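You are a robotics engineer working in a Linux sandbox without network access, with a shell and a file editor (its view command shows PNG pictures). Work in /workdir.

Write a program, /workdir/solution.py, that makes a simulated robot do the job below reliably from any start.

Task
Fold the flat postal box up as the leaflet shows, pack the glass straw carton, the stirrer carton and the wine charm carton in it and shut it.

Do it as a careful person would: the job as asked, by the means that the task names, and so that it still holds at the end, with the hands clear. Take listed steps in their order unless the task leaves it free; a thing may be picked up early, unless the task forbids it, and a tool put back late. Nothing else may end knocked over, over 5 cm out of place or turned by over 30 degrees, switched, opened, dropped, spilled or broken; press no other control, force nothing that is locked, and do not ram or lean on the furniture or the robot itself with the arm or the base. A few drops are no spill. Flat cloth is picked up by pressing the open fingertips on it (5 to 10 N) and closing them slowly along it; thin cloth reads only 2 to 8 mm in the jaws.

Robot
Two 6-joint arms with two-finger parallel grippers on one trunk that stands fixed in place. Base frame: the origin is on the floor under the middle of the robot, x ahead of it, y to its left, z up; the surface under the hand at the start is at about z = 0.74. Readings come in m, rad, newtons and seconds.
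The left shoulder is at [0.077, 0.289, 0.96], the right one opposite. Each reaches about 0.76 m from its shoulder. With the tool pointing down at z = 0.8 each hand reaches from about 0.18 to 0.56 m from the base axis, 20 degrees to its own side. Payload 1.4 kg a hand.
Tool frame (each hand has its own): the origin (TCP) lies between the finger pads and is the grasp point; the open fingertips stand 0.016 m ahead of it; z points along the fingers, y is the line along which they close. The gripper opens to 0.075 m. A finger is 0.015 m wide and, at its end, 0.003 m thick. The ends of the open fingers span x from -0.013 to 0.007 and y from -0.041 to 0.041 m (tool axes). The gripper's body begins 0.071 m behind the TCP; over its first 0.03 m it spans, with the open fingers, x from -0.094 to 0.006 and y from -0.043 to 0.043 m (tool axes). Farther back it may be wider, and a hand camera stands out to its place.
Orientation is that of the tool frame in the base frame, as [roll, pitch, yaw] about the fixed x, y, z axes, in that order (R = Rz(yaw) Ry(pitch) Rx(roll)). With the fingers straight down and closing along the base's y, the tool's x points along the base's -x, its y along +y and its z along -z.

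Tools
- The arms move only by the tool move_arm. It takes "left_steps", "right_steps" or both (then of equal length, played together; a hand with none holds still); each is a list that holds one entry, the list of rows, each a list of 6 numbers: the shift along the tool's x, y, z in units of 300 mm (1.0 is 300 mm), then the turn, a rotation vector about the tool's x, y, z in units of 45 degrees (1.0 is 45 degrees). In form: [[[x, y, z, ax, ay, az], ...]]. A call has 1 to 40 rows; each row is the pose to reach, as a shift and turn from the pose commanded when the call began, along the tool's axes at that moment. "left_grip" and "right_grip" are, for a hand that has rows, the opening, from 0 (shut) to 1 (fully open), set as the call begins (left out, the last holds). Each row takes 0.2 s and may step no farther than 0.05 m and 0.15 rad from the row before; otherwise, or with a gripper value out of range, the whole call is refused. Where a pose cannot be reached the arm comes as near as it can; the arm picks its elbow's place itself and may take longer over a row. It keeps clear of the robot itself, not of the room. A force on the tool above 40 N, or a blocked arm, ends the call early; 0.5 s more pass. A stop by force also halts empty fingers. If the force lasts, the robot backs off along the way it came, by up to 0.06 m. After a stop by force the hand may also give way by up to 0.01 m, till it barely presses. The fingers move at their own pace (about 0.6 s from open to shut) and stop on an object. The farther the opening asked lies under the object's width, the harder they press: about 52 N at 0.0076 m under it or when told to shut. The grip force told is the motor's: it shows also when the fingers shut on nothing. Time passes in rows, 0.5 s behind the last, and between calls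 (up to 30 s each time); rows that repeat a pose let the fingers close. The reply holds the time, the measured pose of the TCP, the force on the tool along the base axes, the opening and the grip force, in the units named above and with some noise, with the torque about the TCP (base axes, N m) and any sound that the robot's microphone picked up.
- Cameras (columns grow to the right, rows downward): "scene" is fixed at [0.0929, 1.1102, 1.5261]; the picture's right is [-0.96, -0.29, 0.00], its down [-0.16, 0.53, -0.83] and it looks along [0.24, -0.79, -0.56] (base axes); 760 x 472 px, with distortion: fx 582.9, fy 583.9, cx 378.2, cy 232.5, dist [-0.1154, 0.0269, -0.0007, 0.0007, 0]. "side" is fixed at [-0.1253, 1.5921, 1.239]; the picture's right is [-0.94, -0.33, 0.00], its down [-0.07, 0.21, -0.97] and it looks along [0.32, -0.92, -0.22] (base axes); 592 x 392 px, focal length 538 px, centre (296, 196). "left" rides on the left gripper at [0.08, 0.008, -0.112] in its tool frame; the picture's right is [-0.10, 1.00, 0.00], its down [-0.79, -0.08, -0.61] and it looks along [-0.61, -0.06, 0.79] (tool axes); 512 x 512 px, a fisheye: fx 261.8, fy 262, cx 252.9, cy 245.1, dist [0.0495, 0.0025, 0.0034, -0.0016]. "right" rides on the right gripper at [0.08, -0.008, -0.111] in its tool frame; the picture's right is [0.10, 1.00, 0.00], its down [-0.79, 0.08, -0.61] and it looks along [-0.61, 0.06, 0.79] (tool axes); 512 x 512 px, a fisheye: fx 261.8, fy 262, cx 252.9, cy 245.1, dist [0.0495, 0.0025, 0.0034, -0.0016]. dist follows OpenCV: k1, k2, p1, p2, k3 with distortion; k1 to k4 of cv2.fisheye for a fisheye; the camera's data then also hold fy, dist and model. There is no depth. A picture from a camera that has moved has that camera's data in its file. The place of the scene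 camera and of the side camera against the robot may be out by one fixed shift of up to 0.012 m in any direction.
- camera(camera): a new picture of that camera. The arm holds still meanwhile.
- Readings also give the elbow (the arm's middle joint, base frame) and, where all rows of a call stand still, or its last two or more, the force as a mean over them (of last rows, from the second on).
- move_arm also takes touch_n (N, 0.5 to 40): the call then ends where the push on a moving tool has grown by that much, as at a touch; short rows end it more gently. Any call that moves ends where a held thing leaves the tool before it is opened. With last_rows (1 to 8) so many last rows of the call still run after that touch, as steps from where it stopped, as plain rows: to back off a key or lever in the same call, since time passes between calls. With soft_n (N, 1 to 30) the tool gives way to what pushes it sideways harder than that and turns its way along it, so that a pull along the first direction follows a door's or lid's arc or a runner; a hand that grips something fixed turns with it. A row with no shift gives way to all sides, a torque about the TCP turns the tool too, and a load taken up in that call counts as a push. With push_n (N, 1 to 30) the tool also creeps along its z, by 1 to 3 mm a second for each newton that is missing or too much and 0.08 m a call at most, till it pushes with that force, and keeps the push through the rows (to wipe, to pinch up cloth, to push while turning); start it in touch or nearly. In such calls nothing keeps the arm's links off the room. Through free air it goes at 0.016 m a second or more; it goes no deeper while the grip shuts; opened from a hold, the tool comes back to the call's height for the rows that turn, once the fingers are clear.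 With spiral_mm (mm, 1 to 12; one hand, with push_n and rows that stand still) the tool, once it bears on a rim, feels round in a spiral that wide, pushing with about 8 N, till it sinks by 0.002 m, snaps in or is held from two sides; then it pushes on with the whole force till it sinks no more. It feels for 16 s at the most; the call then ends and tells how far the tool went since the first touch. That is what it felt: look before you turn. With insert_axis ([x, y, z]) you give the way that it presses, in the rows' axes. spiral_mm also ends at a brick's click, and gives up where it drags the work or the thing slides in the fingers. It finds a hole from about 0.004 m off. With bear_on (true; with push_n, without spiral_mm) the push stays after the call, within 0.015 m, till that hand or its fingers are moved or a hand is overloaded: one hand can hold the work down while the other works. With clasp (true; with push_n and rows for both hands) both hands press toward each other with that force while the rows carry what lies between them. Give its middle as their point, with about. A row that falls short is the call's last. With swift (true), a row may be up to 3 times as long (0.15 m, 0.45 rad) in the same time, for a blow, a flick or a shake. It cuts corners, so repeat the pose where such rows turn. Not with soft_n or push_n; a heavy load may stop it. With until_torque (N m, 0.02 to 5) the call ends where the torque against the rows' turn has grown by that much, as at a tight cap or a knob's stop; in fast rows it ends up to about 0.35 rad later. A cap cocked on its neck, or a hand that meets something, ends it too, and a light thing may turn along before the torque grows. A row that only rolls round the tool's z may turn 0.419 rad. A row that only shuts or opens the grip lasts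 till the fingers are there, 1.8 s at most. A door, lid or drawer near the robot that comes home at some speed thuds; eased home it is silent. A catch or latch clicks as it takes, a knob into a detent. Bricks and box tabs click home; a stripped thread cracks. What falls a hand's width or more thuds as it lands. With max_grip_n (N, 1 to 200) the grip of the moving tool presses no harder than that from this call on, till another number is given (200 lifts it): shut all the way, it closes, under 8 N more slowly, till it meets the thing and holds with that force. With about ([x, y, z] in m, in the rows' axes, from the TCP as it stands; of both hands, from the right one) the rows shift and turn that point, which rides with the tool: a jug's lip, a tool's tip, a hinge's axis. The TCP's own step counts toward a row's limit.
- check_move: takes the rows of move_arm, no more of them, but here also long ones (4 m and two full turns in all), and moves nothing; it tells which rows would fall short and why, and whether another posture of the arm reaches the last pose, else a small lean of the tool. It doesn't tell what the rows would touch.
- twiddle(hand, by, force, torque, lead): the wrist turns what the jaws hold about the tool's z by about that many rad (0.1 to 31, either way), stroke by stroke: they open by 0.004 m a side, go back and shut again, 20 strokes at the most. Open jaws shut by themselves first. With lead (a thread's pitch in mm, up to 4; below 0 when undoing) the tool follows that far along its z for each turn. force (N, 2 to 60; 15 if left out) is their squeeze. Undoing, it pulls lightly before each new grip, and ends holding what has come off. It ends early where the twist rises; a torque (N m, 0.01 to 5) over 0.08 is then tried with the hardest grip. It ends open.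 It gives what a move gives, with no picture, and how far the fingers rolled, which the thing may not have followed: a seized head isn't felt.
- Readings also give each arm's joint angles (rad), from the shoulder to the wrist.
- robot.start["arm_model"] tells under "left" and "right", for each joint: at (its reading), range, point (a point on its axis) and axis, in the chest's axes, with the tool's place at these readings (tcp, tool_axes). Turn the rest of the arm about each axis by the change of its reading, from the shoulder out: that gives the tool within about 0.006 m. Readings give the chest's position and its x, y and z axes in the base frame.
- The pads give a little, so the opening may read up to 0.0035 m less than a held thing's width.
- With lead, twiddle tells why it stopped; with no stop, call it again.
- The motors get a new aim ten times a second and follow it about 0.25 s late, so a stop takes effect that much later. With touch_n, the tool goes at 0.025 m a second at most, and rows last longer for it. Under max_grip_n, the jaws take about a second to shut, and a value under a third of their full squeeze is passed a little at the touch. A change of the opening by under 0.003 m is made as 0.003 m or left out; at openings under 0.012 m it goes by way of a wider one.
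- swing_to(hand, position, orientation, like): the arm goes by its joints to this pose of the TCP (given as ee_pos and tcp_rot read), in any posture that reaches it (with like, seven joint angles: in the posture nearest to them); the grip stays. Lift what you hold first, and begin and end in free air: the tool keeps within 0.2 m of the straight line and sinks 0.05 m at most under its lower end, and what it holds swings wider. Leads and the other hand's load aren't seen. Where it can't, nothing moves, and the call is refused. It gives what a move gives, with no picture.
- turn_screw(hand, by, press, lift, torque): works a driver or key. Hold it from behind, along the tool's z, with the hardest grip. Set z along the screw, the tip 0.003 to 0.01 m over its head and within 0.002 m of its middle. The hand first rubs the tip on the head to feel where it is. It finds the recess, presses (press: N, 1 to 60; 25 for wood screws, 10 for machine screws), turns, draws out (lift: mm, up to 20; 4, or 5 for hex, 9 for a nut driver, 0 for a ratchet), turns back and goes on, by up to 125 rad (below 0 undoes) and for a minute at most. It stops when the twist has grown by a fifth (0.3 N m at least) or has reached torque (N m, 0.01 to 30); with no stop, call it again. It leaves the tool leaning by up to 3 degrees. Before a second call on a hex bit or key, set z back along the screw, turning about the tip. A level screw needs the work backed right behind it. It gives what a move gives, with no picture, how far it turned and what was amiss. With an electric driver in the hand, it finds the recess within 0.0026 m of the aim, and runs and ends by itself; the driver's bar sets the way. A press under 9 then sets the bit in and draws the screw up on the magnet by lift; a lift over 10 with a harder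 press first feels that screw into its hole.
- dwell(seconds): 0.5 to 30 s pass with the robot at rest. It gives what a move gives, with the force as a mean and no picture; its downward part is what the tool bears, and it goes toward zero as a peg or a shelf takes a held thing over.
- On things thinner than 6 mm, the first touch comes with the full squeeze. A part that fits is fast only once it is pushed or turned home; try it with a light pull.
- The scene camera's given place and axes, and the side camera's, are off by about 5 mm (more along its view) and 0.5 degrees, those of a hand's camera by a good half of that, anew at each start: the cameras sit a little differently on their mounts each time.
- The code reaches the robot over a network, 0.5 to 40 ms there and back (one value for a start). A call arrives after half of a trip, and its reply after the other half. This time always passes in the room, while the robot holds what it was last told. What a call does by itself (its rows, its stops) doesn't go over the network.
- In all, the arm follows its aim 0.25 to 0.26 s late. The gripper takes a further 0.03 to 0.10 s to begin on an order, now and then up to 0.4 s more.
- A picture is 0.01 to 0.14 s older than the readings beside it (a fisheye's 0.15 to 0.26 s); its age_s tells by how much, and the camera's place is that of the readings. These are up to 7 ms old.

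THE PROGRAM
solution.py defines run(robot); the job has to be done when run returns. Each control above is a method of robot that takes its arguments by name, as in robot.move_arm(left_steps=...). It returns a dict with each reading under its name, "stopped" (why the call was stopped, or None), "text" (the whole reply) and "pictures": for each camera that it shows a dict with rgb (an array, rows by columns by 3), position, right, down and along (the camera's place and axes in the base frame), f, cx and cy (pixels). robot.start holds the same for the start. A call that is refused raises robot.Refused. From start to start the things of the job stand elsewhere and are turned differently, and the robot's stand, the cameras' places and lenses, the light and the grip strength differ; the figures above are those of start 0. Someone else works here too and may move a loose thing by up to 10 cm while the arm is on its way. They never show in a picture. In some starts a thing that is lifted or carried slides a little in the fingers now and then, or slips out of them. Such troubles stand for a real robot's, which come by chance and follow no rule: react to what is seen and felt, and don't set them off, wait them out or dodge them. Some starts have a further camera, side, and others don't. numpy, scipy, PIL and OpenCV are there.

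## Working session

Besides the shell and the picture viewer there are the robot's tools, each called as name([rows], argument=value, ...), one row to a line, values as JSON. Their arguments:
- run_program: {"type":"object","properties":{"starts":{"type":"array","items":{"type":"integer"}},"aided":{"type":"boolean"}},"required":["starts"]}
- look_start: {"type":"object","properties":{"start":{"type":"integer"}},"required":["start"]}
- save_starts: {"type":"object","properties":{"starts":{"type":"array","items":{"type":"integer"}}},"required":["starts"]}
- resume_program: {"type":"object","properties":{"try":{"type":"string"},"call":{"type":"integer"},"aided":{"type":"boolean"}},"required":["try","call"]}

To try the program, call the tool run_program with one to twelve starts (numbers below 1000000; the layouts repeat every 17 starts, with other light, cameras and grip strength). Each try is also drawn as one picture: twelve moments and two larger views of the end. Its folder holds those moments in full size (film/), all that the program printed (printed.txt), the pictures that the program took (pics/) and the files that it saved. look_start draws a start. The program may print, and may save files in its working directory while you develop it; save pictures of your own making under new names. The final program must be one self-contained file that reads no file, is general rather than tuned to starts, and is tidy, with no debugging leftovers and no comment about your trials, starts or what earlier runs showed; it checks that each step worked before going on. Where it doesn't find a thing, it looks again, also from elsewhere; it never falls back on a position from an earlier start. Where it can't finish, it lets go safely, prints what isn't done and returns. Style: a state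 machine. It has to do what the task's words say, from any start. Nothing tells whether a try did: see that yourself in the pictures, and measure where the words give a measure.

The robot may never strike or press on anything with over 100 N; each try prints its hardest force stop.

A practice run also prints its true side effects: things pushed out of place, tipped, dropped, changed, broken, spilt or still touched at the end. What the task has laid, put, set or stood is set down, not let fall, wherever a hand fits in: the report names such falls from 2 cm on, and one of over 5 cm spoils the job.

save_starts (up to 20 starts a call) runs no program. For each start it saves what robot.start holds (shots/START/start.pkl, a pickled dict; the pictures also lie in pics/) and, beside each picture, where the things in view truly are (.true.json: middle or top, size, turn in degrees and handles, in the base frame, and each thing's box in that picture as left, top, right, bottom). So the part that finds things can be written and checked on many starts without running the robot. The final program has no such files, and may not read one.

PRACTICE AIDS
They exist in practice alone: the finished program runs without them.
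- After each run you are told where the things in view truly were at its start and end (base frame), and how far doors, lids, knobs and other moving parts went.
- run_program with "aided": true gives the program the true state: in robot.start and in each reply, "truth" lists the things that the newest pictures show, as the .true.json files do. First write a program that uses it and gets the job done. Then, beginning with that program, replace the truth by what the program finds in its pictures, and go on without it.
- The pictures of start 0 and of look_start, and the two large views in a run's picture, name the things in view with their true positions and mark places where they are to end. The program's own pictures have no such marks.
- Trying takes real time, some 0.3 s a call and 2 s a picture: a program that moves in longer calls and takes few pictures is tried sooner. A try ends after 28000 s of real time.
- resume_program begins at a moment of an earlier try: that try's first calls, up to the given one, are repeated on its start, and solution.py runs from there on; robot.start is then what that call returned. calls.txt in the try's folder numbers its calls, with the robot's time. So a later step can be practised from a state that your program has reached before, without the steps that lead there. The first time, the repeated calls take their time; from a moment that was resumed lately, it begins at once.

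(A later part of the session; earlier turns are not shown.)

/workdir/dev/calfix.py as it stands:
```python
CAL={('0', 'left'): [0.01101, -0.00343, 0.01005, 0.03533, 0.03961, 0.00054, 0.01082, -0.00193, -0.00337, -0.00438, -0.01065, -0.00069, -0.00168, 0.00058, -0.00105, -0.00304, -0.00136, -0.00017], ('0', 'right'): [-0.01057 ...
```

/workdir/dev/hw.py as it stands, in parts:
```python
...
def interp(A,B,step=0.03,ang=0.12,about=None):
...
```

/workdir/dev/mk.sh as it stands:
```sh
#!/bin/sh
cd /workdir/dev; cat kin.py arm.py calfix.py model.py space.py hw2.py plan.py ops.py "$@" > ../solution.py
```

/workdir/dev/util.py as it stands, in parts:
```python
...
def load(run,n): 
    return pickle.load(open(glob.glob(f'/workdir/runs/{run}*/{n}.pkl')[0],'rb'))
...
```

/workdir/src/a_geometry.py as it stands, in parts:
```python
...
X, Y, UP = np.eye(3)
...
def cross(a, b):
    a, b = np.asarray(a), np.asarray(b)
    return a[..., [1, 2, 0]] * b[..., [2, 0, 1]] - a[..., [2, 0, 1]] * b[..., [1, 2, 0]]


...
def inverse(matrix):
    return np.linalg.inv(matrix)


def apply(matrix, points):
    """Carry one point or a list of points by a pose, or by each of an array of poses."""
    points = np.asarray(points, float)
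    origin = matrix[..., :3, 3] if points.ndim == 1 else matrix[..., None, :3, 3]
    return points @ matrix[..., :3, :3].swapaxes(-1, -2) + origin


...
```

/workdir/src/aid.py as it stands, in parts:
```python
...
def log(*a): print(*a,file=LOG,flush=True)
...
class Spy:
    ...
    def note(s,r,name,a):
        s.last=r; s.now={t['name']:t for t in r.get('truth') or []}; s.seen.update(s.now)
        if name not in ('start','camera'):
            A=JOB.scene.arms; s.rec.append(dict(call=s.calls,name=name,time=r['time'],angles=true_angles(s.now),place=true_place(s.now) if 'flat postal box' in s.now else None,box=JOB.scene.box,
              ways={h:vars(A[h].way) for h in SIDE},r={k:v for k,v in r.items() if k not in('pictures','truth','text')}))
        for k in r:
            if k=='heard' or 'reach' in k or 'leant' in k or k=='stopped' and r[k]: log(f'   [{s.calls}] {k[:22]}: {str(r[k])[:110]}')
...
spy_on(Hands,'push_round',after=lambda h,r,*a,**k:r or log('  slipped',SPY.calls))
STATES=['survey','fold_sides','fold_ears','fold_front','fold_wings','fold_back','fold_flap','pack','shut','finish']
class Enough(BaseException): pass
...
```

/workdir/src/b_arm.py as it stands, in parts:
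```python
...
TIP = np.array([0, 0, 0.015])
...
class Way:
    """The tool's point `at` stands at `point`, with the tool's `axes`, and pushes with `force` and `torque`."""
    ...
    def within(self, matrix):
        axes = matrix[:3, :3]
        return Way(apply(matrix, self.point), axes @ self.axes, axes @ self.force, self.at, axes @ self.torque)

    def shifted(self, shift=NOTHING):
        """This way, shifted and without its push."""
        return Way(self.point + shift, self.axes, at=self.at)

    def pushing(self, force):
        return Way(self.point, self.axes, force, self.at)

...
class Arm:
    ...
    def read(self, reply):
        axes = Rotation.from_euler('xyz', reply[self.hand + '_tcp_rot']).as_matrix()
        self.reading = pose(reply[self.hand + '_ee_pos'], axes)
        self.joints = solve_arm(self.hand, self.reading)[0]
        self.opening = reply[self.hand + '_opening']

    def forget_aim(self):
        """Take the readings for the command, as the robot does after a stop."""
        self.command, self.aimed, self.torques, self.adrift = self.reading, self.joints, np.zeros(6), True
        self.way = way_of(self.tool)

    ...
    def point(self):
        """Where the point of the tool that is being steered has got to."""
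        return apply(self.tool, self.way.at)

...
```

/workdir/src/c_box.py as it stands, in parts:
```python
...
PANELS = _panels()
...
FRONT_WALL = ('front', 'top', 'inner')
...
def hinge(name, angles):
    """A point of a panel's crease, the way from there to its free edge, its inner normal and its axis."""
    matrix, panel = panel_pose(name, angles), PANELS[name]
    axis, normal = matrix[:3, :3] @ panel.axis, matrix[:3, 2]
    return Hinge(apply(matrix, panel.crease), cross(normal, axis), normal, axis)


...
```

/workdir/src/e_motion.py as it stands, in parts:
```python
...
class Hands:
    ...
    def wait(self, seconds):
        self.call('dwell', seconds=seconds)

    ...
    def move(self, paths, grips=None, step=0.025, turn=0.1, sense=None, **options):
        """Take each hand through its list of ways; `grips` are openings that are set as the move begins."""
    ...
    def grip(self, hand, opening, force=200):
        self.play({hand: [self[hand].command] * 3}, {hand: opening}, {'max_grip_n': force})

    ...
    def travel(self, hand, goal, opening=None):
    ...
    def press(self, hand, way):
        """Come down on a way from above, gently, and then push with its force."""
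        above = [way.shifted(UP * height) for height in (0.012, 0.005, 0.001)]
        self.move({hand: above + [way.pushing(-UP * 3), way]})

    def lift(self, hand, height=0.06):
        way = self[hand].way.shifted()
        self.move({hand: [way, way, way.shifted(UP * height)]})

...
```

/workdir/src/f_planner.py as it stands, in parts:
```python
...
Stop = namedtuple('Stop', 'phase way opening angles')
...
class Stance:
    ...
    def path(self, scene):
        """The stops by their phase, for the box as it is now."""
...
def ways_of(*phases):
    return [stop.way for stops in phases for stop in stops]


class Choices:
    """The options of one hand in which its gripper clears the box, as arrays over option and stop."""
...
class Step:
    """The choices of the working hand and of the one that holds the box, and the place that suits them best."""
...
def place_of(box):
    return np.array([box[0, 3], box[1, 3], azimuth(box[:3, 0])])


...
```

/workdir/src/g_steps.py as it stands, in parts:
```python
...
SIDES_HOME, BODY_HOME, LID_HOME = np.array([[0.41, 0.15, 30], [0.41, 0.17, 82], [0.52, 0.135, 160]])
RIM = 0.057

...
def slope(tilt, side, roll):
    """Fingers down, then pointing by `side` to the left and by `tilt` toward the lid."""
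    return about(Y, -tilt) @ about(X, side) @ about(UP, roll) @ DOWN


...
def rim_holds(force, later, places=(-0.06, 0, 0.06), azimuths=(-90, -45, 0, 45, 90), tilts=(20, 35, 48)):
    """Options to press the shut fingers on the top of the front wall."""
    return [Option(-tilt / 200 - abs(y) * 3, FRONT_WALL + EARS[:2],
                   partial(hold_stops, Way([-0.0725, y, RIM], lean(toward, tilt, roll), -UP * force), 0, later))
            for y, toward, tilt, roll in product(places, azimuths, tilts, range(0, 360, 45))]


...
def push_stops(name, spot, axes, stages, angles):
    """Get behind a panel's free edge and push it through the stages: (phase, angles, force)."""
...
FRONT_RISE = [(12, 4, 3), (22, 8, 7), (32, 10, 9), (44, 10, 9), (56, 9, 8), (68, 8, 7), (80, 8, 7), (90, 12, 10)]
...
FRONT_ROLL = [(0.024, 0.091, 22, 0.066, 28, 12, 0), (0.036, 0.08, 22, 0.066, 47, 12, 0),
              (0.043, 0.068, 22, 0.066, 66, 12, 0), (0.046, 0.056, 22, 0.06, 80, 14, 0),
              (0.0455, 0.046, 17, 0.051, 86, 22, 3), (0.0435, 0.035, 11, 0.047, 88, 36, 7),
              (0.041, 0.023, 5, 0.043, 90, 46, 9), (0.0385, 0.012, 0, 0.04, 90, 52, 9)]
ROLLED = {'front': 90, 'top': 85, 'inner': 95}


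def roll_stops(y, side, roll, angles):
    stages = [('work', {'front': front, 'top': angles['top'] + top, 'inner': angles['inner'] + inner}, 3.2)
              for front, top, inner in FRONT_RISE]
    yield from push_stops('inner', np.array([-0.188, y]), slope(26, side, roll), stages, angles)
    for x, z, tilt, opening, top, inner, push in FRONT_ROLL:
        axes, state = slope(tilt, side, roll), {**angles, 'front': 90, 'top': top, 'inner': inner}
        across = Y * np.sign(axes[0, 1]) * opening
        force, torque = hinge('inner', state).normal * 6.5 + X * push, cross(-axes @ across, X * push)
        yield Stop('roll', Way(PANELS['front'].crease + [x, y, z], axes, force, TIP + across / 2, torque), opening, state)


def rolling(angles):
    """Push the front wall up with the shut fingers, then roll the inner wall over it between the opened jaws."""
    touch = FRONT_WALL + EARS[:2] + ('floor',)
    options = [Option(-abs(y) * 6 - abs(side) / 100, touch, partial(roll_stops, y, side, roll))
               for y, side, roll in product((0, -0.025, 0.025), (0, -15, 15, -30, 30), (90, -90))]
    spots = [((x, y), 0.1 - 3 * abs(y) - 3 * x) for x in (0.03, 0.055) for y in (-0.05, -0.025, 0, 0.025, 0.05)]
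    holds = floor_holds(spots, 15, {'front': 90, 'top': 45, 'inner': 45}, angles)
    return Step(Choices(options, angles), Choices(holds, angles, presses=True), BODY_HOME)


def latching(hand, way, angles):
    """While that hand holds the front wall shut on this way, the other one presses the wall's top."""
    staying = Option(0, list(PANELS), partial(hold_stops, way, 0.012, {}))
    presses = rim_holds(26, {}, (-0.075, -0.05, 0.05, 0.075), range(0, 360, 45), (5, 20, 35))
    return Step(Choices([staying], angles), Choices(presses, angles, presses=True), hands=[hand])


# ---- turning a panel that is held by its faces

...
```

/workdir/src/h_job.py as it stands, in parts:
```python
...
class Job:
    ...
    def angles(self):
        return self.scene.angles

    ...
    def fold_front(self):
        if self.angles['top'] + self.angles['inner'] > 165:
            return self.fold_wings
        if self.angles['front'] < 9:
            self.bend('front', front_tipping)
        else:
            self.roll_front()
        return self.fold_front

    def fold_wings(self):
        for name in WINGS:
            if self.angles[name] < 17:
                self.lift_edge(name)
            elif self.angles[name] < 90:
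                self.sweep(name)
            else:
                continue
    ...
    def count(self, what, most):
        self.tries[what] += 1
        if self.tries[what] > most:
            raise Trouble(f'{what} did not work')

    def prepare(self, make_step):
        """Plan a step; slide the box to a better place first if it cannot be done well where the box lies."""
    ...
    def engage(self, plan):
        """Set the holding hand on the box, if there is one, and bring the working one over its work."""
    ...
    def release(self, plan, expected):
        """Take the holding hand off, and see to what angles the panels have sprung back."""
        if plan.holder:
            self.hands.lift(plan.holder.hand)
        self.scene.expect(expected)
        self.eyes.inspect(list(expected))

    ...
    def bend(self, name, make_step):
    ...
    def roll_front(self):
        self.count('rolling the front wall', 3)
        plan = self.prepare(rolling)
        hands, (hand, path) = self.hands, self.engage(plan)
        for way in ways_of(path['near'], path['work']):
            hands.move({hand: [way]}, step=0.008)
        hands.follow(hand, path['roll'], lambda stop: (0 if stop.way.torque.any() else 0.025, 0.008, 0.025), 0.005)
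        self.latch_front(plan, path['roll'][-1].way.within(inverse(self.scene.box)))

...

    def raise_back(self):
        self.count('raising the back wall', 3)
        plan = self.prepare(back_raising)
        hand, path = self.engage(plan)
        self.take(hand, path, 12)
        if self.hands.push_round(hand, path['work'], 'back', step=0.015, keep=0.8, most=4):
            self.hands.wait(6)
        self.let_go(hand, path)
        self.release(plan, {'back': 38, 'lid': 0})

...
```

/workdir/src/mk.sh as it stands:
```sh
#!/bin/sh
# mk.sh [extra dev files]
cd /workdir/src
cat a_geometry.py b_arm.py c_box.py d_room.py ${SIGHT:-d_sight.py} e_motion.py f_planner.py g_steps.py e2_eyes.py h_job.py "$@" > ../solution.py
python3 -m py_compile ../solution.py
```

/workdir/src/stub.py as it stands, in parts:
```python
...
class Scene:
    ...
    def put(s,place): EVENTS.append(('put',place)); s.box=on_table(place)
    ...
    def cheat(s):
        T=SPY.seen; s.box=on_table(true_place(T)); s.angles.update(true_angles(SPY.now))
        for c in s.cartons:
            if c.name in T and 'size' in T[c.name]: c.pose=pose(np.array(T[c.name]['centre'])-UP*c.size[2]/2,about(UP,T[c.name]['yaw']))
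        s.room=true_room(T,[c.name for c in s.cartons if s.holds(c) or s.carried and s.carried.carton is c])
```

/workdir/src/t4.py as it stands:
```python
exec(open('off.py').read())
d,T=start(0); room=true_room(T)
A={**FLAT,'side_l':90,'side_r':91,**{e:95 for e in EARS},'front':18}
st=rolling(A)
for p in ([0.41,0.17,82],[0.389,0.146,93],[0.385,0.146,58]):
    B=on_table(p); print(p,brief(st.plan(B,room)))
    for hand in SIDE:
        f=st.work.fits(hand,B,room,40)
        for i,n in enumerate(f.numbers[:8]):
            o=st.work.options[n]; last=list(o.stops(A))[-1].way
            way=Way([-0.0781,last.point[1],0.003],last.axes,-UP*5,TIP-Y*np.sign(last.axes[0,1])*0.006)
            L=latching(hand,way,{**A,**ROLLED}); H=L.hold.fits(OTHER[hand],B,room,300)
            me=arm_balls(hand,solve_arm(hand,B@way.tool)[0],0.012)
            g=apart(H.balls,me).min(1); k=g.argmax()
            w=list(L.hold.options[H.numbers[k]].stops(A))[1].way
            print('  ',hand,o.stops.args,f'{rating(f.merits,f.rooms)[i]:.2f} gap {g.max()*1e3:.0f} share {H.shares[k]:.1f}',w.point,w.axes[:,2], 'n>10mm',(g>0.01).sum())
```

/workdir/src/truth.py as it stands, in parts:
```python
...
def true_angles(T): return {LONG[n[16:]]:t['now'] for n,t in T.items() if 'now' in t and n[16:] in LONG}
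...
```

resume_program(try="086_start0", call=545, aided=true)

```text
start 0: the program ran to its end; ended at 979 s after 15 calls; force stops 0; side effects: postal box is still touched; picture: runs/087_start0/film.png
truly, at the start (base frame, m): flat postal box middle [0.393, 0.166, 0.741], turned -92.0 degrees; glass straw carton middle [0.25, -0.158, 0.753], turned 71.0 degrees; flat postal box inside top [0.395, 0.166, 0.743], turned -92.0 degrees; stirrer carton middle [0.319, -0.185, 0.753], turned 68.0 degrees; wine charm carton middle [0.387, -0.213, 0.754], turned 65.0 degrees; white order tray middle [0.319, -0.185, 0.746], turned 68.0 degrees; flat postal box front wall middle [0.29, 0.169, 0.741], turned to -0.0 degrees (shut 90.0, open 0.0); flat postal box wall top middle [0.26, 0.17, 0.741], turned to -0.0 degrees (shut 90.0, open 0.0); flat postal box right front ear middle [0.287, 0.041, 0.741], turned to -0.0 degrees (shut 90.0, open 0.0); flat postal box inner wall middle [0.231, 0.171, 0.741], turned to 0.0 degrees (shut 90.0, open 0.0); flat postal box right side middle [0.39, 0.038, 0.741], turned to 0.0 degrees (shut 90.0, open 0.0); flat postal box left front ear middle [0.295, 0.297, 0.741], turned to -0.0 degrees (shut 90.0, open 0.0); flat postal box back wall middle [0.497, 0.162, 0.741], turned to -0.0 degrees (shut 90.0, open 0.0); flat postal box left side middle [0.397, 0.294, 0.741], turned to 0.0 degrees (shut 90.0, open 0.0); flat postal box right back ear middle [0.492, 0.035, 0.741], turned to 0.0 degrees (shut 90.0, open 0.0); flat postal box left back ear middle [0.5, 0.29, 0.741], turned to 0.0 degrees (shut 90.0, open 0.0)
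truly, at the end (base frame, m): flat postal box middle [0.388, 0.156, 0.741], turned 3.0 degrees; glass straw carton middle [0.25, -0.158, 0.753], turned 71.0 degrees; flat postal box inside top [0.388, 0.158, 0.743], turned 3.0 degrees; stirrer carton middle [0.319, -0.185, 0.753], turned 68.0 degrees; wine charm carton middle [0.387, -0.213, 0.754], turned 65.0 degrees; flat postal box front wall middle [0.392, 0.079, 0.768], turned to 89.6 degrees (shut 90.0, open 0.0); flat postal box inner wall middle [0.391, 0.086, 0.77], turned to 100.3 degrees (shut 90.0, open 0.0); flat postal box wall top middle [0.392, 0.082, 0.795], turned to 78.8 degrees (shut 90.0, open 0.0); flat postal box back wall middle [0.383, 0.259, 0.741], turned to -0.0 degrees (shut 90.0, open 0.0); flat postal box left back ear middle [0.313, 0.223, 0.767], turned to 94.7 degrees (shut 90.0, open 0.0); flat postal box right front ear middle [0.463, 0.086, 0.767], turned to 89.6 degrees (shut 90.0, open 0.0); flat postal box left front ear middle [0.32, 0.079, 0.767], turned to 89.6 degrees (shut 90.0, open 0.0); flat postal box right back ear middle [0.456, 0.23, 0.767], turned to 95.5 degrees (shut 90.0, open 0.0); flat postal box left side middle [0.287, 0.151, 0.768], turned to 91.0 degrees (shut 90.0, open 0.0); flat postal box right side middle [0.489, 0.161, 0.768], turned to 91.3 degrees (shut 90.0, open 0.0); flat postal box lid middle [0.378, 0.357, 0.741], turned to -0.0 degrees (shut 90.0, open 0.0)
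truly, parts that move: flat postal box front wall turns from 90 (shut) to 0 (open) degrees: -0 at the start, -0.9 to 90.7 on the way, 89.6 at the end; flat postal box wall top turns from 90 (shut) to 0 (open) degrees: -0 at the start, -0 to 98.6 on the way, 78.8 at the end; flat postal box right front ear turns from 90 (shut) to 0 (open) degrees: -0 at the start, -0 to 96.1 on the way, 89.6 at the end; flat postal box inner wall turns from 90 (shut) to 0 (open) degrees: 0 at the start, 0 to 107.5 on the way, 100.3 at the end; flat postal box right side turns from 90 (shut) to 0 (open) degrees: 0 at the start, 0 to 91.8 on the way, 91.3 at the end; flat postal box left front ear turns from 90 (shut) to 0 (open) degrees: -0 at the start, -0 to 96.1 on the way, 89.6 at the end; flat postal box back wall turns from 90 (shut) to 0 (open) degrees: -0 at the start, -1.5 to 0.3 on the way, -0 at the end; flat postal box left side turns from 90 (shut) to 0 (open) degrees: 0 at the start, 0 to 91.2 on the way, 91 at the end
```

```bash
cd /workdir; cat runs/087_start0/log.txt
```

```text
16 op=14.1 g=13 front=89 top=71 inner=102 
20 op=11.1 g=16 front=90 top=70 inner=108 
25 op=8.9 g=21 front=90 top=74 inner=106 
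30 op=8.7 g=30 front=90 top=75 inner=105 
36 op=8.7 g=30 front=90 top=75 inner=105 
44 op=8.5 g=52 front=90 top=75 inner=105 
200 op=8.4 g=52 front=90 top=75 inner=105 
wait op=8.4 g=52 front=90 top=75 inner=105 
30 op=8.6 g=32 front=90 top=75 inner=105 
22 op=8.8 g=22 front=90 top=75 inner=105 
16 op=8.9 g=16 front=90 top=75 inner=105 
0.012 op=12.0 g=1 front=90 top=78 inner=101 
0.015 op=15.1 g=0 front=90 top=78 inner=101 
0.02 op=20.2 g=0 front=90 top=79 inner=100 
0.03 op=30.2 g=0 front=90 top=79 inner=100 
end [560] t=979 cpu=0 front=90 top=79 ear_rf=90 inner=100 side_r=91 ear_lf=90 side_l=91 ear_rb=96 ear_lb=95
```

```bash
cd /workdir/src; cat > x.py <<'E'
RESUME=('086_start0',480)
def experiment(job):
    hands=job.hands; SPY.calls=560; scene=job.scene
    for a in hands.arms.values(): a.read(SPY.start); a.forget_aim()
    hands['right'].grip=0.03
    def show(t): log(t,f"op={hands['right'].opening*1e3:.1f}",np.array(SPY.last['right_contact_force']),apply(inverse(scene.box),hands['right'].point)*1e3,{n:true_angles(SPY.seen)[n] for n in FRONT_WALL},hands.heard)
    scene.cheat(); hands.lift('right',0.09); show('up'); scene.cheat()
    plan=Step(Choices(rim_holds(26,{},(0,-0.03,0.03),range(0,360,45),(0,10,20)),job.angles,presses=True)).plan(scene.box,scene.room)
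    h=plan.worker.hand; log(h,plan.score,plan.worker.share)
    way=plan.worker.path(scene)['hold'][0].way
    hands.travel(h,way.shifted(UP*0.04),0)
    hands.press(h,way.pushing(-UP*4)); show(4)
    for f in (8,12,16,20,24,28):
        hands.move({h:[way.pushing(-UP*f)]}); show(f)
    hands.lift(h); show('off')
E
SIGHT=stub.py ./mk.sh truth.py ../dev/calfix.py aid.py x.py
```

```text
(no output)
```

resume_program(try="087_start0", call=560, aided=true)

```text
start 0: the program ran to its end; ended at 990 s after 5 calls; force stops 0; side effects: none; picture: runs/088_start0/film.png
truly, at the start (base frame, m): flat postal box middle [0.393, 0.166, 0.741], turned -92.0 degrees; glass straw carton middle [0.25, -0.158, 0.753], turned 71.0 degrees; flat postal box inside top [0.395, 0.166, 0.743], turned -92.0 degrees; stirrer carton middle [0.319, -0.185, 0.753], turned 68.0 degrees; wine charm carton middle [0.387, -0.213, 0.754], turned 65.0 degrees; white order tray middle [0.319, -0.185, 0.746], turned 68.0 degrees; flat postal box front wall middle [0.29, 0.169, 0.741], turned to -0.0 degrees (shut 90.0, open 0.0); flat postal box wall top middle [0.26, 0.17, 0.741], turned to -0.0 degrees (shut 90.0, open 0.0); flat postal box right front ear middle [0.287, 0.041, 0.741], turned to -0.0 degrees (shut 90.0, open 0.0); flat postal box inner wall middle [0.231, 0.171, 0.741], turned to 0.0 degrees (shut 90.0, open 0.0); flat postal box right side middle [0.39, 0.038, 0.741], turned to 0.0 degrees (shut 90.0, open 0.0); flat postal box left front ear middle [0.295, 0.297, 0.741], turned to -0.0 degrees (shut 90.0, open 0.0); flat postal box back wall middle [0.497, 0.162, 0.741], turned to -0.0 degrees (shut 90.0, open 0.0); flat postal box left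 side middle [0.397, 0.294, 0.741], turned to 0.0 degrees (shut 90.0, open 0.0); flat postal box right back ear middle [0.492, 0.035, 0.741], turned to 0.0 degrees (shut 90.0, open 0.0); flat postal box left back ear middle [0.5, 0.29, 0.741], turned to 0.0 degrees (shut 90.0, open 0.0)
truly, at the end (base frame, m): flat postal box middle [0.383, 0.145, 0.741], turned 1.0 degrees; glass straw carton middle [0.25, -0.158, 0.753], turned 71.0 degrees; flat postal box inside top [0.383, 0.147, 0.743], turned 1.0 degrees; stirrer carton middle [0.319, -0.185, 0.753], turned 68.0 degrees; wine charm carton middle [0.387, -0.213, 0.754], turned 65.0 degrees; flat postal box wall top middle [0.385, 0.071, 0.795], turned to 79.3 degrees (shut 90.0, open 0.0); flat postal box inner wall middle [0.384, 0.075, 0.77], turned to 99.8 degrees (shut 90.0, open 0.0); flat postal box front wall middle [0.385, 0.068, 0.768], turned to 89.6 degrees (shut 90.0, open 0.0); flat postal box left front ear middle [0.313, 0.07, 0.767], turned to 89.6 degrees (shut 90.0, open 0.0); flat postal box left back ear middle [0.309, 0.214, 0.767], turned to 94.6 degrees (shut 90.0, open 0.0); flat postal box right side middle [0.483, 0.148, 0.768], turned to 91.3 degrees (shut 90.0, open 0.0); flat postal box left side middle [0.282, 0.142, 0.768], turned to 91.0 degrees (shut 90.0, open 0.0); flat postal box right back ear middle [0.452, 0.217, 0.767], turned to 95.4 degrees (shut 90.0, open 0.0); flat postal box back wall middle [0.38, 0.248, 0.741], turned to 0.0 degrees (shut 90.0, open 0.0); flat postal box lid middle [0.377, 0.346, 0.741], turned to -0.0 degrees (shut 90.0, open 0.0); flat postal box left lid wing middle [0.26, 0.346, 0.742], turned to 0.1 degrees (shut 90.0, open 0.0)
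truly, parts that move: flat postal box front wall turns from 90 (shut) to 0 (open) degrees: -0 at the start, -0 to 89.8 on the way, 89.6 at the end; flat postal box wall top turns from 90 (shut) to 0 (open) degrees: -0 at the start, -0 to 79.3 on the way, 79.3 at the end; flat postal box right front ear turns from 90 (shut) to 0 (open) degrees: -0 at the start, -0 to -0 on the way, -0 at the end; flat postal box inner wall turns from 90 (shut) to 0 (open) degrees: 0 at the start, 0 to 107.5 on the way, 99.8 at the end; flat postal box right side turns from 90 (shut) to 0 (open) degrees: 0 at the start, 0 to 91.4 on the way, 91.3 at the end; flat postal box left front ear turns from 90 (shut) to 0 (open) degrees: -0 at the start, -0 to 89.6 on the way, 89.6 at the end; flat postal box back wall turns from 90 (shut) to 0 (open) degrees: -0 at the start, -1.1 to -0 on the way, 0 at the end; flat postal box left side turns from 90 (shut) to 0 (open) degrees: 0 at the start, 0 to 91 on the way, 91 at the end
```

```bash
cd /workdir; cat runs/088_start0/log.txt
```

```text
up op=30.2 [-4.6 -3.2 -1.5] [-88.864   3.284  73.779] {'front': 89.6, 'top': 79.3, 'inner': 99.8} 
left 2.0 1.0
   [563] left hand out of reach: row 30 (row 30: the arm would meet the other arm; short by 0.007 m and 0.105 rad)
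   [564] left hand out of reach: row 1 (row 1: the arm would meet the other arm; short by 0.005 m and 0.07 rad)
k.py", line 53, in _answer
Refused: it found no way there; nothing moved

The above exception was the direct cause of the following exception:

Traceback (most recent call last):
  File "solution.py", line 1856, in run
    experiment(job) if 'experiment' in globals() else job.run()
    ~~~~~~~~~~^^^^^
  File "solution.py", line 1872, in experiment
    hands.travel(h,way.shifted(UP*0.04),0)
    ~~~~~~~~~~~~^^^^^^^^^^^^^^^^^^^^^^^^^^
  File "solution.py", line 648, in travel
    self.settle(hand)
    ~~~~~~~~~~~^^^^^^
  File "solution.py", line 595, in settle
    reply = self.call('swing_to', hand=hand, position=command[:3, 3].tolist(), orientation=orientation, like=like)
  File "solution.py", line 525, in call
    raise Trouble(f'{control} was refused: {refusal}') from refusal
<run_path>.Trouble: swing_to was refused: it found no way there; nothing moved

end [565] t=990 cpu=1 front=90 top=79 ear_rf=95 inner=100 side_r=91 ear_lf=90 side_l=91 ear_rb=95 ear_lb=95
```

```bash
cd /workdir/src; sed -i "s/    hands.travel(h,way.shifted(UP\*0.04),0)/    hands.park(OTHER[h]); hands.travel(h,way.shifted(UP*0.04),0)/; s/presses=True)).plan/presses=True),hands=['right']).plan/" x.py; SIGHT=stub.py ./mk.sh truth.py ../dev/calfix.py aid.py x.py
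```

```text
(no output)
```

resume_program(try="087_start0", call=560, aided=true)

```text
start 0: the program ran to its end; ended at 1004 s after 14 calls; force stops 0; side effects: none; picture: runs/089_start0/film.png
truly, at the start (base frame, m): flat postal box middle [0.393, 0.166, 0.741], turned -92.0 degrees; glass straw carton middle [0.25, -0.158, 0.753], turned 71.0 degrees; flat postal box inside top [0.395, 0.166, 0.743], turned -92.0 degrees; stirrer carton middle [0.319, -0.185, 0.753], turned 68.0 degrees; wine charm carton middle [0.387, -0.213, 0.754], turned 65.0 degrees; white order tray middle [0.319, -0.185, 0.746], turned 68.0 degrees; flat postal box front wall middle [0.29, 0.169, 0.741], turned to -0.0 degrees (shut 90.0, open 0.0); flat postal box wall top middle [0.26, 0.17, 0.741], turned to -0.0 degrees (shut 90.0, open 0.0); flat postal box right front ear middle [0.287, 0.041, 0.741], turned to -0.0 degrees (shut 90.0, open 0.0); flat postal box inner wall middle [0.231, 0.171, 0.741], turned to 0.0 degrees (shut 90.0, open 0.0); flat postal box right side middle [0.39, 0.038, 0.741], turned to 0.0 degrees (shut 90.0, open 0.0); flat postal box left front ear middle [0.295, 0.297, 0.741], turned to -0.0 degrees (shut 90.0, open 0.0); flat postal box back wall middle [0.497, 0.162, 0.741], turned to -0.0 degrees (shut 90.0, open 0.0); flat postal box left side middle [0.397, 0.294, 0.741], turned to 0.0 degrees (shut 90.0, open 0.0); flat postal box right back ear middle [0.492, 0.035, 0.741], turned to 0.0 degrees (shut 90.0, open 0.0); flat postal box left back ear middle [0.5, 0.29, 0.741], turned to 0.0 degrees (shut 90.0, open 0.0)
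truly, at the end (base frame, m): flat postal box middle [0.382, 0.145, 0.741], turned 1.0 degrees; glass straw carton middle [0.25, -0.158, 0.753], turned 71.0 degrees; flat postal box inside top [0.382, 0.146, 0.743], turned 1.0 degrees; stirrer carton middle [0.319, -0.185, 0.753], turned 68.0 degrees; wine charm carton middle [0.387, -0.213, 0.754], turned 65.0 degrees; flat postal box wall top middle [0.384, 0.071, 0.795], turned to 90.2 degrees (shut 90.0, open 0.0); flat postal box inner wall middle [0.384, 0.075, 0.768], turned to 89.0 degrees (shut 90.0, open 0.0); flat postal box front wall middle [0.384, 0.068, 0.768], turned to 89.5 degrees (shut 90.0, open 0.0); flat postal box left front ear middle [0.313, 0.07, 0.767], turned to 89.8 degrees (shut 90.0, open 0.0); flat postal box left side middle [0.281, 0.142, 0.768], turned to 91.0 degrees (shut 90.0, open 0.0); flat postal box left back ear middle [0.309, 0.214, 0.767], turned to 94.6 degrees (shut 90.0, open 0.0); flat postal box right side middle [0.483, 0.147, 0.768], turned to 91.3 degrees (shut 90.0, open 0.0); flat postal box right back ear middle [0.452, 0.217, 0.767], turned to 95.4 degrees (shut 90.0, open 0.0); flat postal box back wall middle [0.38, 0.248, 0.741], turned to 0.0 degrees (shut 90.0, open 0.0); white order tray middle [0.319, -0.185, 0.746], turned 68.0 degrees; flat postal box lid middle [0.378, 0.346, 0.741], turned to -0.0 degrees (shut 90.0, open 0.0)
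truly, parts that move: flat postal box front wall turns from 90 (shut) to 0 (open) degrees: -0 at the start, -0 to 90.5 on the way, 89.5 at the end; flat postal box wall top turns from 90 (shut) to 0 (open) degrees: -0 at the start, -0 to 90.2 on the way, 90.2 at the end; flat postal box right front ear turns from 90 (shut) to 0 (open) degrees: -0 at the start, -0 to -0 on the way, -0 at the end; flat postal box inner wall turns from 90 (shut) to 0 (open) degrees: 0 at the start, 0 to 100.3 on the way, 89 at the end; flat postal box right side turns from 90 (shut) to 0 (open) degrees: 0 at the start, 0 to 91.3 on the way, 91.3 at the end; flat postal box left front ear turns from 90 (shut) to 0 (open) degrees: -0 at the start, -0 to 90 on the way, 89.8 at the end; flat postal box back wall turns from 90 (shut) to 0 (open) degrees: -0 at the start, -0 to -0 on the way, 0 at the end; flat postal box left side turns from 90 (shut) to 0 (open) degrees: 0 at the start, 0 to 91 on the way, 91 at the end
```

```bash
cd /workdir; cat runs/089_start0/log.txt
```

```text
up op=30.2 [-2.4 -1.5 -3.2] [-89.884   3.883  73.444] {'front': 89.6, 'top': 79.2, 'inner': 99.9} 
right 1.9100000000000001 1.0
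   [567] heard: click, click
4 op=0.0 [-3.2 -6.9  5.3] [-72.044  32.342  57.325] {'front': 89.5, 'top': 81.4, 'inner': 97.8} click, click
8 op=0.0 [-0.2  0.4 12.1] [-71.37   32.667  57.104] {'front': 89.6, 'top': 82.8, 'inner': 96.4} click, click
12 op=0.0 [ 0.5 -0.2 14. ] [-71.171  32.728  56.942] {'front': 89.6, 'top': 85.4, 'inner': 93.8} click, click
16 op=0.0 [ 1.5  0.6 18. ] [-71.481  32.398  57.29 ] {'front': 89.6, 'top': 88.6, 'inner': 90.7} click, click
20 op=0.0 [-4.3 -5.8 21.1] [-71.513  31.964  57.024] {'front': 89.9, 'top': 89.0, 'inner': 90.2} click, click
24 op=0.0 [-1.3 -1.5 25.7] [-72.499  33.483  56.13 ] {'front': 90.0, 'top': 89.6, 'inner': 89.6} click, click
28 op=0.0 [-2.7 -4.2 27.6] [-72.682  35.39   51.839] {'front': 90.5, 'top': 90.2, 'inner': 89.0} click, click
off op=0.0 [ 1.2  1.4 -2.3] [-72.891  31.196 113.372] {'front': 89.5, 'top': 90.2, 'inner': 89.0} click, click
end [574] t=1004 cpu=1 front=90 top=90 ear_rf=95 inner=89 side_r=91 ear_lf=90 side_l=91 ear_rb=95 ear_lb=95
```

```bash
cd /workdir/src; python3 - <<'E'
s=open('g_steps.py').read()
a=s.index("def latching(hand"); b=s.index("# ---- turning a panel that is held")
s=s[:a]+'''def seating(angles):
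    """Press the top of the front wall, so that the inner wall's tabs go home in their slots."""
    presses = rim_holds(18, {}, (0, -0.03, 0.03), range(0, 360, 45), (4, 12, 22))
    return Step(Choices(presses, angles, presses=True), home=BODY_HOME)


'''+s[b:]
s=s.replace("ROLLED = {'front': 90, 'top': 85, 'inner': 95}\n","")
s=s.replace("RIM = 0.057","RIM = 0.056").replace("Way([-0.0725, y, RIM]","Way([-0.0732, y, RIM]")
open('g_steps.py','w').write(s)
s=open('h_job.py').read()
a=s.index("        self.latch_front(plan"); b=s.index("    def raise_back")
s=s[:a]+'''        last, box = path['roll'][-1].way.within(inverse(self.scene.box)), self.scene.box

        def astride(opening):
            at = TIP - Y * np.sign(last.axes[0, 1]) * opening / 2
            return Way([-0.0781, last.point[1], 0.003], last.axes, -UP * 5, at).within(box)

        hands.move({hand: [astride(0.04)]}, step=0.005)
        hands.lift(plan.holder.hand, 0.03)
        for opening in (0.03, 0.02, 0.012):
            hands.move({hand: [astride(opening)]}, {hand: opening}, step=0.005)
        for force in (20, 30):
            hands.grip(hand, 0, force)
        hands.wait(3)
        hands.move({hand: [Way(hands[hand].point + UP * 0.002, hands[hand].way.axes, at=hands[hand].way.at)]})
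        hands.grip(hand, 0.016)
        hands.grip(hand, 0.05)
        hands.lift(hand, 0.085)
        self.scene.put(place_of(box) + box[:3, 0] * 0.005)
        self.release(plan._replace(holder=None), {'front': 90, 'top': 80, 'inner': 100, 'ear_lf': 90, 'ear_rf': 90})

    def seat_front(self):
        self.count('seating the front wall', 4)
        plan = self.prepare(seating)
        hand, path = self.engage(plan)
        self.hands.press(hand, path['hold'][0].way)
        self.hands.wait(2)
        self.hands.lift(hand)
        self.release(plan, {'top': 89, 'inner': 90})

'''+s[b:]
s=s.replace("""        if self.angles['top'] + self.angles['inner'] > 165:
            return self.fold_wings
        if self.angles['front'] < 9:
            self.bend('front', front_tipping)
        else:
            self.roll_front()
        return self.fold_front
""","""        if self.angles['top'] + self.angles['inner'] > 165:
            return self.latch_front
        if self.angles['front'] < 9:
            self.bend('front', front_tipping)
        else:
            self.roll_front()
        return self.fold_front

    def latch_front(self):
        presses = self.tries['seating the front wall']
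        if presses and self.hands.heard.count('click') >= 2 or presses > 2:
            return self.fold_wings
        self.seat_front()
        return self.fold_front
""")
open('h_job.py','w').write(s)
s=open('aid.py').read()
s=s.replace("'fold_front','fold_wings'","'fold_front','latch_front','fold_wings'")
open('aid.py','w').write(s)
E
echo "RESUME=('086_start0',495)" > x.py; SIGHT=stub.py ./mk.sh truth.py ../dev/calfix.py aid.py x.py
```

```text
(no output)
```

resume_program(try="086_start0", call=495, aided=true)

```text
start 0: the program ran to its end; ended at 1160 s after 211 calls; force stops 0; side effects: none; picture: runs/090_start0/film.png
truly, at the start (base frame, m): flat postal box middle [0.393, 0.166, 0.741], turned -92.0 degrees; glass straw carton middle [0.25, -0.158, 0.753], turned 71.0 degrees; flat postal box inside top [0.395, 0.166, 0.743], turned -92.0 degrees; stirrer carton middle [0.319, -0.185, 0.753], turned 68.0 degrees; wine charm carton middle [0.387, -0.213, 0.754], turned 65.0 degrees; white order tray middle [0.319, -0.185, 0.746], turned 68.0 degrees; flat postal box front wall middle [0.29, 0.169, 0.741], turned to -0.0 degrees (shut 90.0, open 0.0); flat postal box wall top middle [0.26, 0.17, 0.741], turned to -0.0 degrees (shut 90.0, open 0.0); flat postal box right front ear middle [0.287, 0.041, 0.741], turned to -0.0 degrees (shut 90.0, open 0.0); flat postal box inner wall middle [0.231, 0.171, 0.741], turned to 0.0 degrees (shut 90.0, open 0.0); flat postal box right side middle [0.39, 0.038, 0.741], turned to 0.0 degrees (shut 90.0, open 0.0); flat postal box left front ear middle [0.295, 0.297, 0.741], turned to -0.0 degrees (shut 90.0, open 0.0); flat postal box back wall middle [0.497, 0.162, 0.741],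 turned to -0.0 degrees (shut 90.0, open 0.0); flat postal box left side middle [0.397, 0.294, 0.741], turned to 0.0 degrees (shut 90.0, open 0.0); flat postal box right back ear middle [0.492, 0.035, 0.741], turned to 0.0 degrees (shut 90.0, open 0.0); flat postal box left back ear middle [0.5, 0.29, 0.741], turned to 0.0 degrees (shut 90.0, open 0.0)
truly, at the end (base frame, m): flat postal box middle [0.381, 0.264, 0.742], turned 6.0 degrees; glass straw carton middle [0.25, -0.158, 0.753], turned 71.0 degrees; flat postal box inside top [0.381, 0.266, 0.743], turned 6.0 degrees; stirrer carton middle [0.319, -0.185, 0.753], turned 68.0 degrees; wine charm carton middle [0.387, -0.213, 0.754], turned 65.0 degrees; flat postal box inner wall middle [0.395, 0.137, 0.81], turned to 1.1 degrees (shut 90.0, open 0.0); flat postal box wall top middle [0.393, 0.153, 0.786], turned to 4.2 degrees (shut 90.0, open 0.0); flat postal box left front ear middle [0.317, 0.186, 0.768], turned to 95.4 degrees (shut 90.0, open 0.0); flat postal box front wall middle [0.391, 0.172, 0.762], turned to 51.3 degrees (shut 90.0, open 0.0); flat postal box right back ear middle [0.444, 0.342, 0.767], turned to 95.2 degrees (shut 90.0, open 0.0); flat postal box left back ear middle [0.301, 0.327, 0.768], turned to 94.5 degrees (shut 90.0, open 0.0); flat postal box right side middle [0.481, 0.276, 0.768], turned to 91.5 degrees (shut 90.0, open 0.0); flat postal box left side middle [0.28, 0.253, 0.768], turned to 90.4 degrees (shut 90.0, open 0.0); flat postal box right front ear middle [0.46, 0.202, 0.767], turned to 95.2 degrees (shut 90.0, open 0.0); flat postal box back wall middle [0.369, 0.367, 0.742], turned to -0.0 degrees (shut 90.0, open 0.0); flat postal box lid middle [0.358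, 0.464, 0.742], turned to 0.0 degrees (shut 90.0, open 0.0)
truly, parts that move: flat postal box front wall turns from 90 (shut) to 0 (open) degrees: -0 at the start, -0.9 to 90.7 on the way, 51.3 at the end; flat postal box wall top turns from 90 (shut) to 0 (open) degrees: -0 at the start, -4.4 to 25.5 on the way, 4.2 at the end; flat postal box right front ear turns from 90 (shut) to 0 (open) degrees: -0 at the start, -0 to 95.9 on the way, 95.2 at the end; flat postal box inner wall turns from 90 (shut) to 0 (open) degrees: 0 at the start, -7.8 to 12.1 on the way, 1.1 at the end; flat postal box right side turns from 90 (shut) to 0 (open) degrees: 0 at the start, 0 to 91.8 on the way, 91.5 at the end; flat postal box left front ear turns from 90 (shut) to 0 (open) degrees: -0 at the start, -0 to 95.9 on the way, 95.4 at the end; flat postal box back wall turns from 90 (shut) to 0 (open) degrees: -0 at the start, -1.5 to 3.8 on the way, -0 at the end; flat postal box left side turns from 90 (shut) to 0 (open) degrees: 0 at the start, 0 to 91.1 on the way, 90.4 at the end
```

```bash
cd /workdir; cat runs/090_start0/log.txt
```

```text
[495] t=898 cpu=1 rolling the front wall
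  plan 1.69 right z[ 0.4 -0.3 -0.9] share 1.0 hold [ 0.05 -0.  ] 1.0 at [ 0.389  0.146 93.242]
   [550] stopped: stopped in row 1 (right hand): the held thing left the tool; the commanded pose is now the measured one
  -> front^91 top^26 inner^12 ear_lf^96 ear_rf^95 | true front=50 top=10 ear_rf=95 inner=1 ear_lf=95 | seen ear_lf=95 ear_rf=95 front=50 top=10 inner=1
[566] t=988 cpu=2 rolling the front wall
  plan 1.46 right z[ 0.4 -0.5 -0.8] share 1.0 hold [0.05 0.  ] 1.0 at [ 0.38   0.177 94.499]
   [619] left hand out of reach: row 9 (row 9: the arm would meet the other arm; short by 0.005 m and 0.0 rad)
  -> front^91 top^24 inner^10 ear_lf^96 ear_rf^96 | true front=51 top=7 ear_rf=95 inner=1 ear_lf=95 | seen ear_lf=95 ear_rf=95 front=51 top=7 inner=1
[637] t=1076 cpu=4 rolling the front wall
  plan 1.32 right z[ 0.4 -0.5 -0.8] share 1.0 hold [0.05 0.  ] 1.0 at [ 0.379  0.22  95.648]
  -> front^91 top^21 inner^9 ear_lf^96 ear_rf^96 | true front=51 top=4 ear_rf=95 inner=1 ear_lf=95 | seen ear_lf=95 ear_rf=95 front=51 top=4 inner=1
[706] t=1160 cpu=5 rolling the front wall
Traceback (most recent call last):
  File "solution.py", line 1860, in run
    experiment(job) if 'experiment' in globals() else job.run()
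                                                      ~~~~~~~^^
  File "solution.py", line 1509, in run
    state = state()
  File "solution.py", line 1827, in g
    r=f(self,*a,**k)
  File "solution.py", line 1456, in fold_front
    self.roll_front()
    ~~~~~~~~~~~~~~~^^
  File "solution.py", line 1667, in roll_front
    self.count('rolling the front wall', 3)
    ~~~~~~~~~~^^^^^^^^^^^^^^^^^^^^^^^^^^^^^
  File "solution.py", line 1827, in g
    r=f(self,*a,**k)
  File "solution.py", line 1516, in count
    raise Trouble(f'{what} did not work')
<run_path>.Trouble: rolling the front wall did not work

end [706] t=1160 cpu=5 front=51 top=4 ear_rf=95 inner=1 side_r=92 ear_lf=95 side_l=90 ear_rb=95 ear_lb=94
```

```bash
cd /workdir; cat > src/rec.py <<'E'
import pickle,sys,glob,numpy as np
np.set_printoptions(precision=3,suppress=True,linewidth=200)
exec(open('/workdir/src/a_geometry.py').read()); exec(open('/workdir/src/b_arm.py').read())
run,st,a,b,h=sys.argv[1:6]; names=sys.argv[6:]
R=pickle.load(open(f'/workdir/runs/{int(run):03d}_start{st}/rec.pkl','rb'))
f=lambda v:'('+' '.join(f'{x:.0f}' for x in v)+')'
for k in R:
    if int(a)<=k['call']<=int(b):
        w=k['ways'][h]; r=k['r']; B=k['box']
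        print(k['call'],k['name'][:2],f"t={k['time']:.0f}",'aim',f(apply(inverse(B),w['point'])*1000),'at',f(apply(inverse(B),k['points'][h])*1000) if 'points' in k else '','F',f(w['force']@B[:3,:3]),'got',f(np.array(r[h+'_contact_force'])@B[:3,:3]),f"op={r[h+'_opening']*1000:.1f} g={r[h+'_grasp_force']:.0f}",'/'.join(f"{k['angles'].get(n,np.nan):.0f}" for n in names),'' if k['place'] is None else f((k['place'][:2]-B[:2,3])@B[:2,:2]*1000))
E
sed -i "s/ways={h:vars(A\[h\].way) for h in SIDE},/ways={h:vars(A[h].way) for h in SIDE},points={h:A[h].point for h in SIDE},/" src/aid.py
python3 src/rec.py 90 0 512 535 right front top inner; python3 src/rec.py 90 0 578 592 right front top inner
```

```text
512 mo t=927 aim (-104 6 97) at  F (3 0 0) got (-9 9 -0) op=0.0 g=36 74/8/7 (-0 -0)
513 mo t=928 aim (-87 0 98) at  F (3 0 -0) got (-7 5 0) op=0.0 g=36 86/7/6 (-0 -0)
514 mo t=929 aim (-65 0 98) at  F (3 -0 -1) got (-8 4 3) op=0.0 g=36 91/12/10 (-0 -0)
515 mo t=931 aim (-53 -0 93) at  F (5 0 -4) got (-1 0 1) op=66.2 g=0 60/9/0 (-0 -0)
516 mo t=932 aim (-57 -6 99) at  F (5 0 -4) got (-1 2 -1) op=66.2 g=0 61/9/0 (-0 -0)
517 mo t=933 aim (-59 -8 104) at  F (5 0 -4) got (-1 2 -4) op=66.2 g=1 60/9/0 (-0 -0)
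518 mo t=934 aim (-49 -8 96) at  F (3 -0 -6) got (-3 2 2) op=66.2 g=0 57/9/0 (-0 -0)
519 mo t=935 aim (-42 -8 101) at  F (3 -0 -6) got (-9 7 -1) op=66.2 g=0 60/9/1 (-0 -0)
520 mo t=936 aim (-38 -8 104) at  F (3 -0 -6) got (-6 5 1) op=66.2 g=0 61/9/1 (-0 -0)
521 mo t=937 aim (-28 -8 94) at  F (1 -0 -6) got (-4 1 2) op=66.2 g=0 58/10/1 (-0 -0)
522 mo t=938 aim (-21 -8 95) at  F (1 -0 -6) got (-7 5 -1) op=66.2 g=0 59/10/1 (-0 -0)
523 mo t=939 aim (-16 -8 95) at  F (1 -0 -6) got (-9 8 0) op=66.2 g=0 61/10/1 (-0 -0)
524 mo t=940 aim (-13 -8 95) at  F (1 -0 -6) got (-7 5 1) op=66.3 g=0 63/10/1 (-0 -0)
525 mo t=940 aim (-11 -8 95) at  F (1 -0 -6) got (-7 6 2) op=66.3 g=0 64/10/1 (-0 -0)
526 mo t=942 aim (-7 -8 83) at  F (-0 -0 -6) got (-2 2 4) op=60.4 g=0 64/10/1 (-0 -0)
527 mo t=942 aim (-6 -8 83) at  F (-0 -0 -6) got (-2 2 3) op=60.4 g=0 64/10/1 (-0 -0)
528 mo t=943 aim (-6 -8 83) at  F (-0 -0 -6) got (-6 2 3) op=60.4 g=1 64/10/1 (-0 -0)
529 mo t=944 aim (-6 -8 83) at  F (-0 -0 -6) got (-5 4 3) op=60.4 g=0 64/10/1 (-0 -0)
530 mo t=944 aim (-6 -8 83) at  F (-0 -0 -6) got (-5 3 3) op=60.4 g=1 64/10/1 (-0 -0)
531 mo t=946 aim (-31 -8 73) at  F (1 0 -6) got (1 -1 -2) op=51.5 g=0 64/9/0 (-0 -0)
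532 mo t=947 aim (-31 -8 73) at  F (1 0 -6) got (-0 0 -1) op=51.5 g=0 64/9/0 (-0 -0)
533 mo t=948 aim (-33 -8 62) at  F (3 -0 -5) got (-12 9 2) op=47.7 g=1 75/6/-1 (-0 -0)
534 mo t=948 aim (-33 -8 58) at  F (3 -0 -5) got (-3 -1 6) op=47.7 g=1 75/6/-1 (-0 -0)
535 mo t=949 aim (-33 -8 55) at  F (3 -0 -5) got (-3 -2 6) op=47.7 g=1 75/6/-1 (-0 -0)
578 mo t=1012 aim (-140 13 92) at  F (0 0 0) got (-5 4 1) op=0.0 g=36 50/10/1 (0 0)
579 mo t=1013 aim (-130 6 82) at  F (3 0 1) got (-4 3 -0) op=0.0 g=37 61/10/1 (0 0)
580 mo t=1014 aim (-113 6 92) at  F (3 0 0) got (-5 5 -1) op=0.0 g=37 73/11/1 (0 0)
581 mo t=1015 aim (-100 0 95) at  F (3 0 -0) got (-6 3 1) op=0.0 g=37 82/12/2 (0 0)
582 mo t=1016 aim (-80 0 98) at  F (3 0 -1) got (-8 5 1) op=0.0 g=37 90/13/3 (0 0)
583 mo t=1017 aim (-58 0 95) at  F (3 -0 -2) got (-8 5 2) op=0.0 g=37 91/24/10 (0 0)
584 mo t=1019 aim (-53 0 93) at  F (5 0 -4) got (1 -0 2) op=65.9 g=0 66/11/0 (-0 -0)
585 mo t=1020 aim (-59 -8 94) at  F (5 0 -4) got (-4 4 1) op=65.9 g=0 62/11/0 (-0 -0)
586 mo t=1021 aim (-62 -8 98) at  F (5 0 -4) got (-1 3 -1) op=65.9 g=0 57/11/0 (-0 -0)
587 mo t=1022 aim (-62 -8 104) at  F (5 0 -4) got (5 -4 -2) op=65.9 g=0 58/11/0 (-0 -0)
588 mo t=1023 aim (-50 -8 96) at  F (3 0 -6) got (-6 4 1) op=65.9 g=0 55/11/0 (-0 -0)
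589 mo t=1024 aim (-42 -8 103) at  F (3 0 -6) got (-6 4 1) op=65.9 g=0 58/11/0 (-0 -0)
590 mo t=1025 aim (-37 -8 107) at  F (3 0 -6) got (-5 4 0) op=66.0 g=0 61/11/0 (-0 -0)
591 mo t=1026 aim (-34 -8 107) at  F (3 0 -6) got (-5 2 -0) op=66.0 g=0 62/11/0 (-0 -0)
592 mo t=1027 aim (-25 -8 95) at  F (1 -0 -6) got (-4 4 2) op=66.0 g=1 57/11/1 (-0 -0)
```

```bash
cd /workdir/src; python3 - <<'E'
s=open('g_steps.py').read()
a=s.index("def roll_stops"); b=s.index("def rolling")
s=s[:a]+'''def roll_stops(y, side, roll, angles):
    stages = [('work', {'front': front, 'top': max(angles['top'] + top / 2, top), 'inner': max(angles['inner'] + inner / 2, inner)}, 3.2)
              for front, top, inner in FRONT_RISE]
    forward = Y * np.sign(slope(26, side, roll)[0, 1])
    for phase, way, _, state in push_stops('inner', np.array([-0.188, y]), slope(26, side, roll), stages, angles):
        opening = np.interp(state['front'], [25, 68], [0, 0.066])
        yield Stop(phase, Way(way.point, way.axes, way.force, way.at + forward * opening / 2), opening, state)
    for x, z, tilt, opening, top, inner, push in FRONT_ROLL:
        axes, state = slope(tilt, side, roll), {**angles, 'front': 90, 'top': top, 'inner': inner}
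        force, torque = hinge('inner', state).normal * 6.5 + X * push, cross(-axes @ forward * opening, X * push)
        way = Way(PANELS['front'].crease + [x, y, z], axes, force, TIP + forward * opening / 2, torque)
        yield Stop('roll', way, opening, state)


'''+s[b:]
open('g_steps.py','w').write(s)
s=open('h_job.py').read()
s=s.replace("""        for way in ways_of(path['near'], path['work']):
            hands.move({hand: [way]}, step=0.008)
""","""        for stop in path['near'] + path['work']:
            hands.move({hand: [stop.way]}, {hand: stop.opening}, step=0.008)
""")
open('h_job.py','w').write(s)
E
SIGHT=stub.py ./mk.sh truth.py ../dev/calfix.py aid.py x.py; python3 t4.py 2>&1 | head -1
```

```text
[0.41, 0.17, 82] 1.46r(-0.30/1.0;-0.24/1.0)
```

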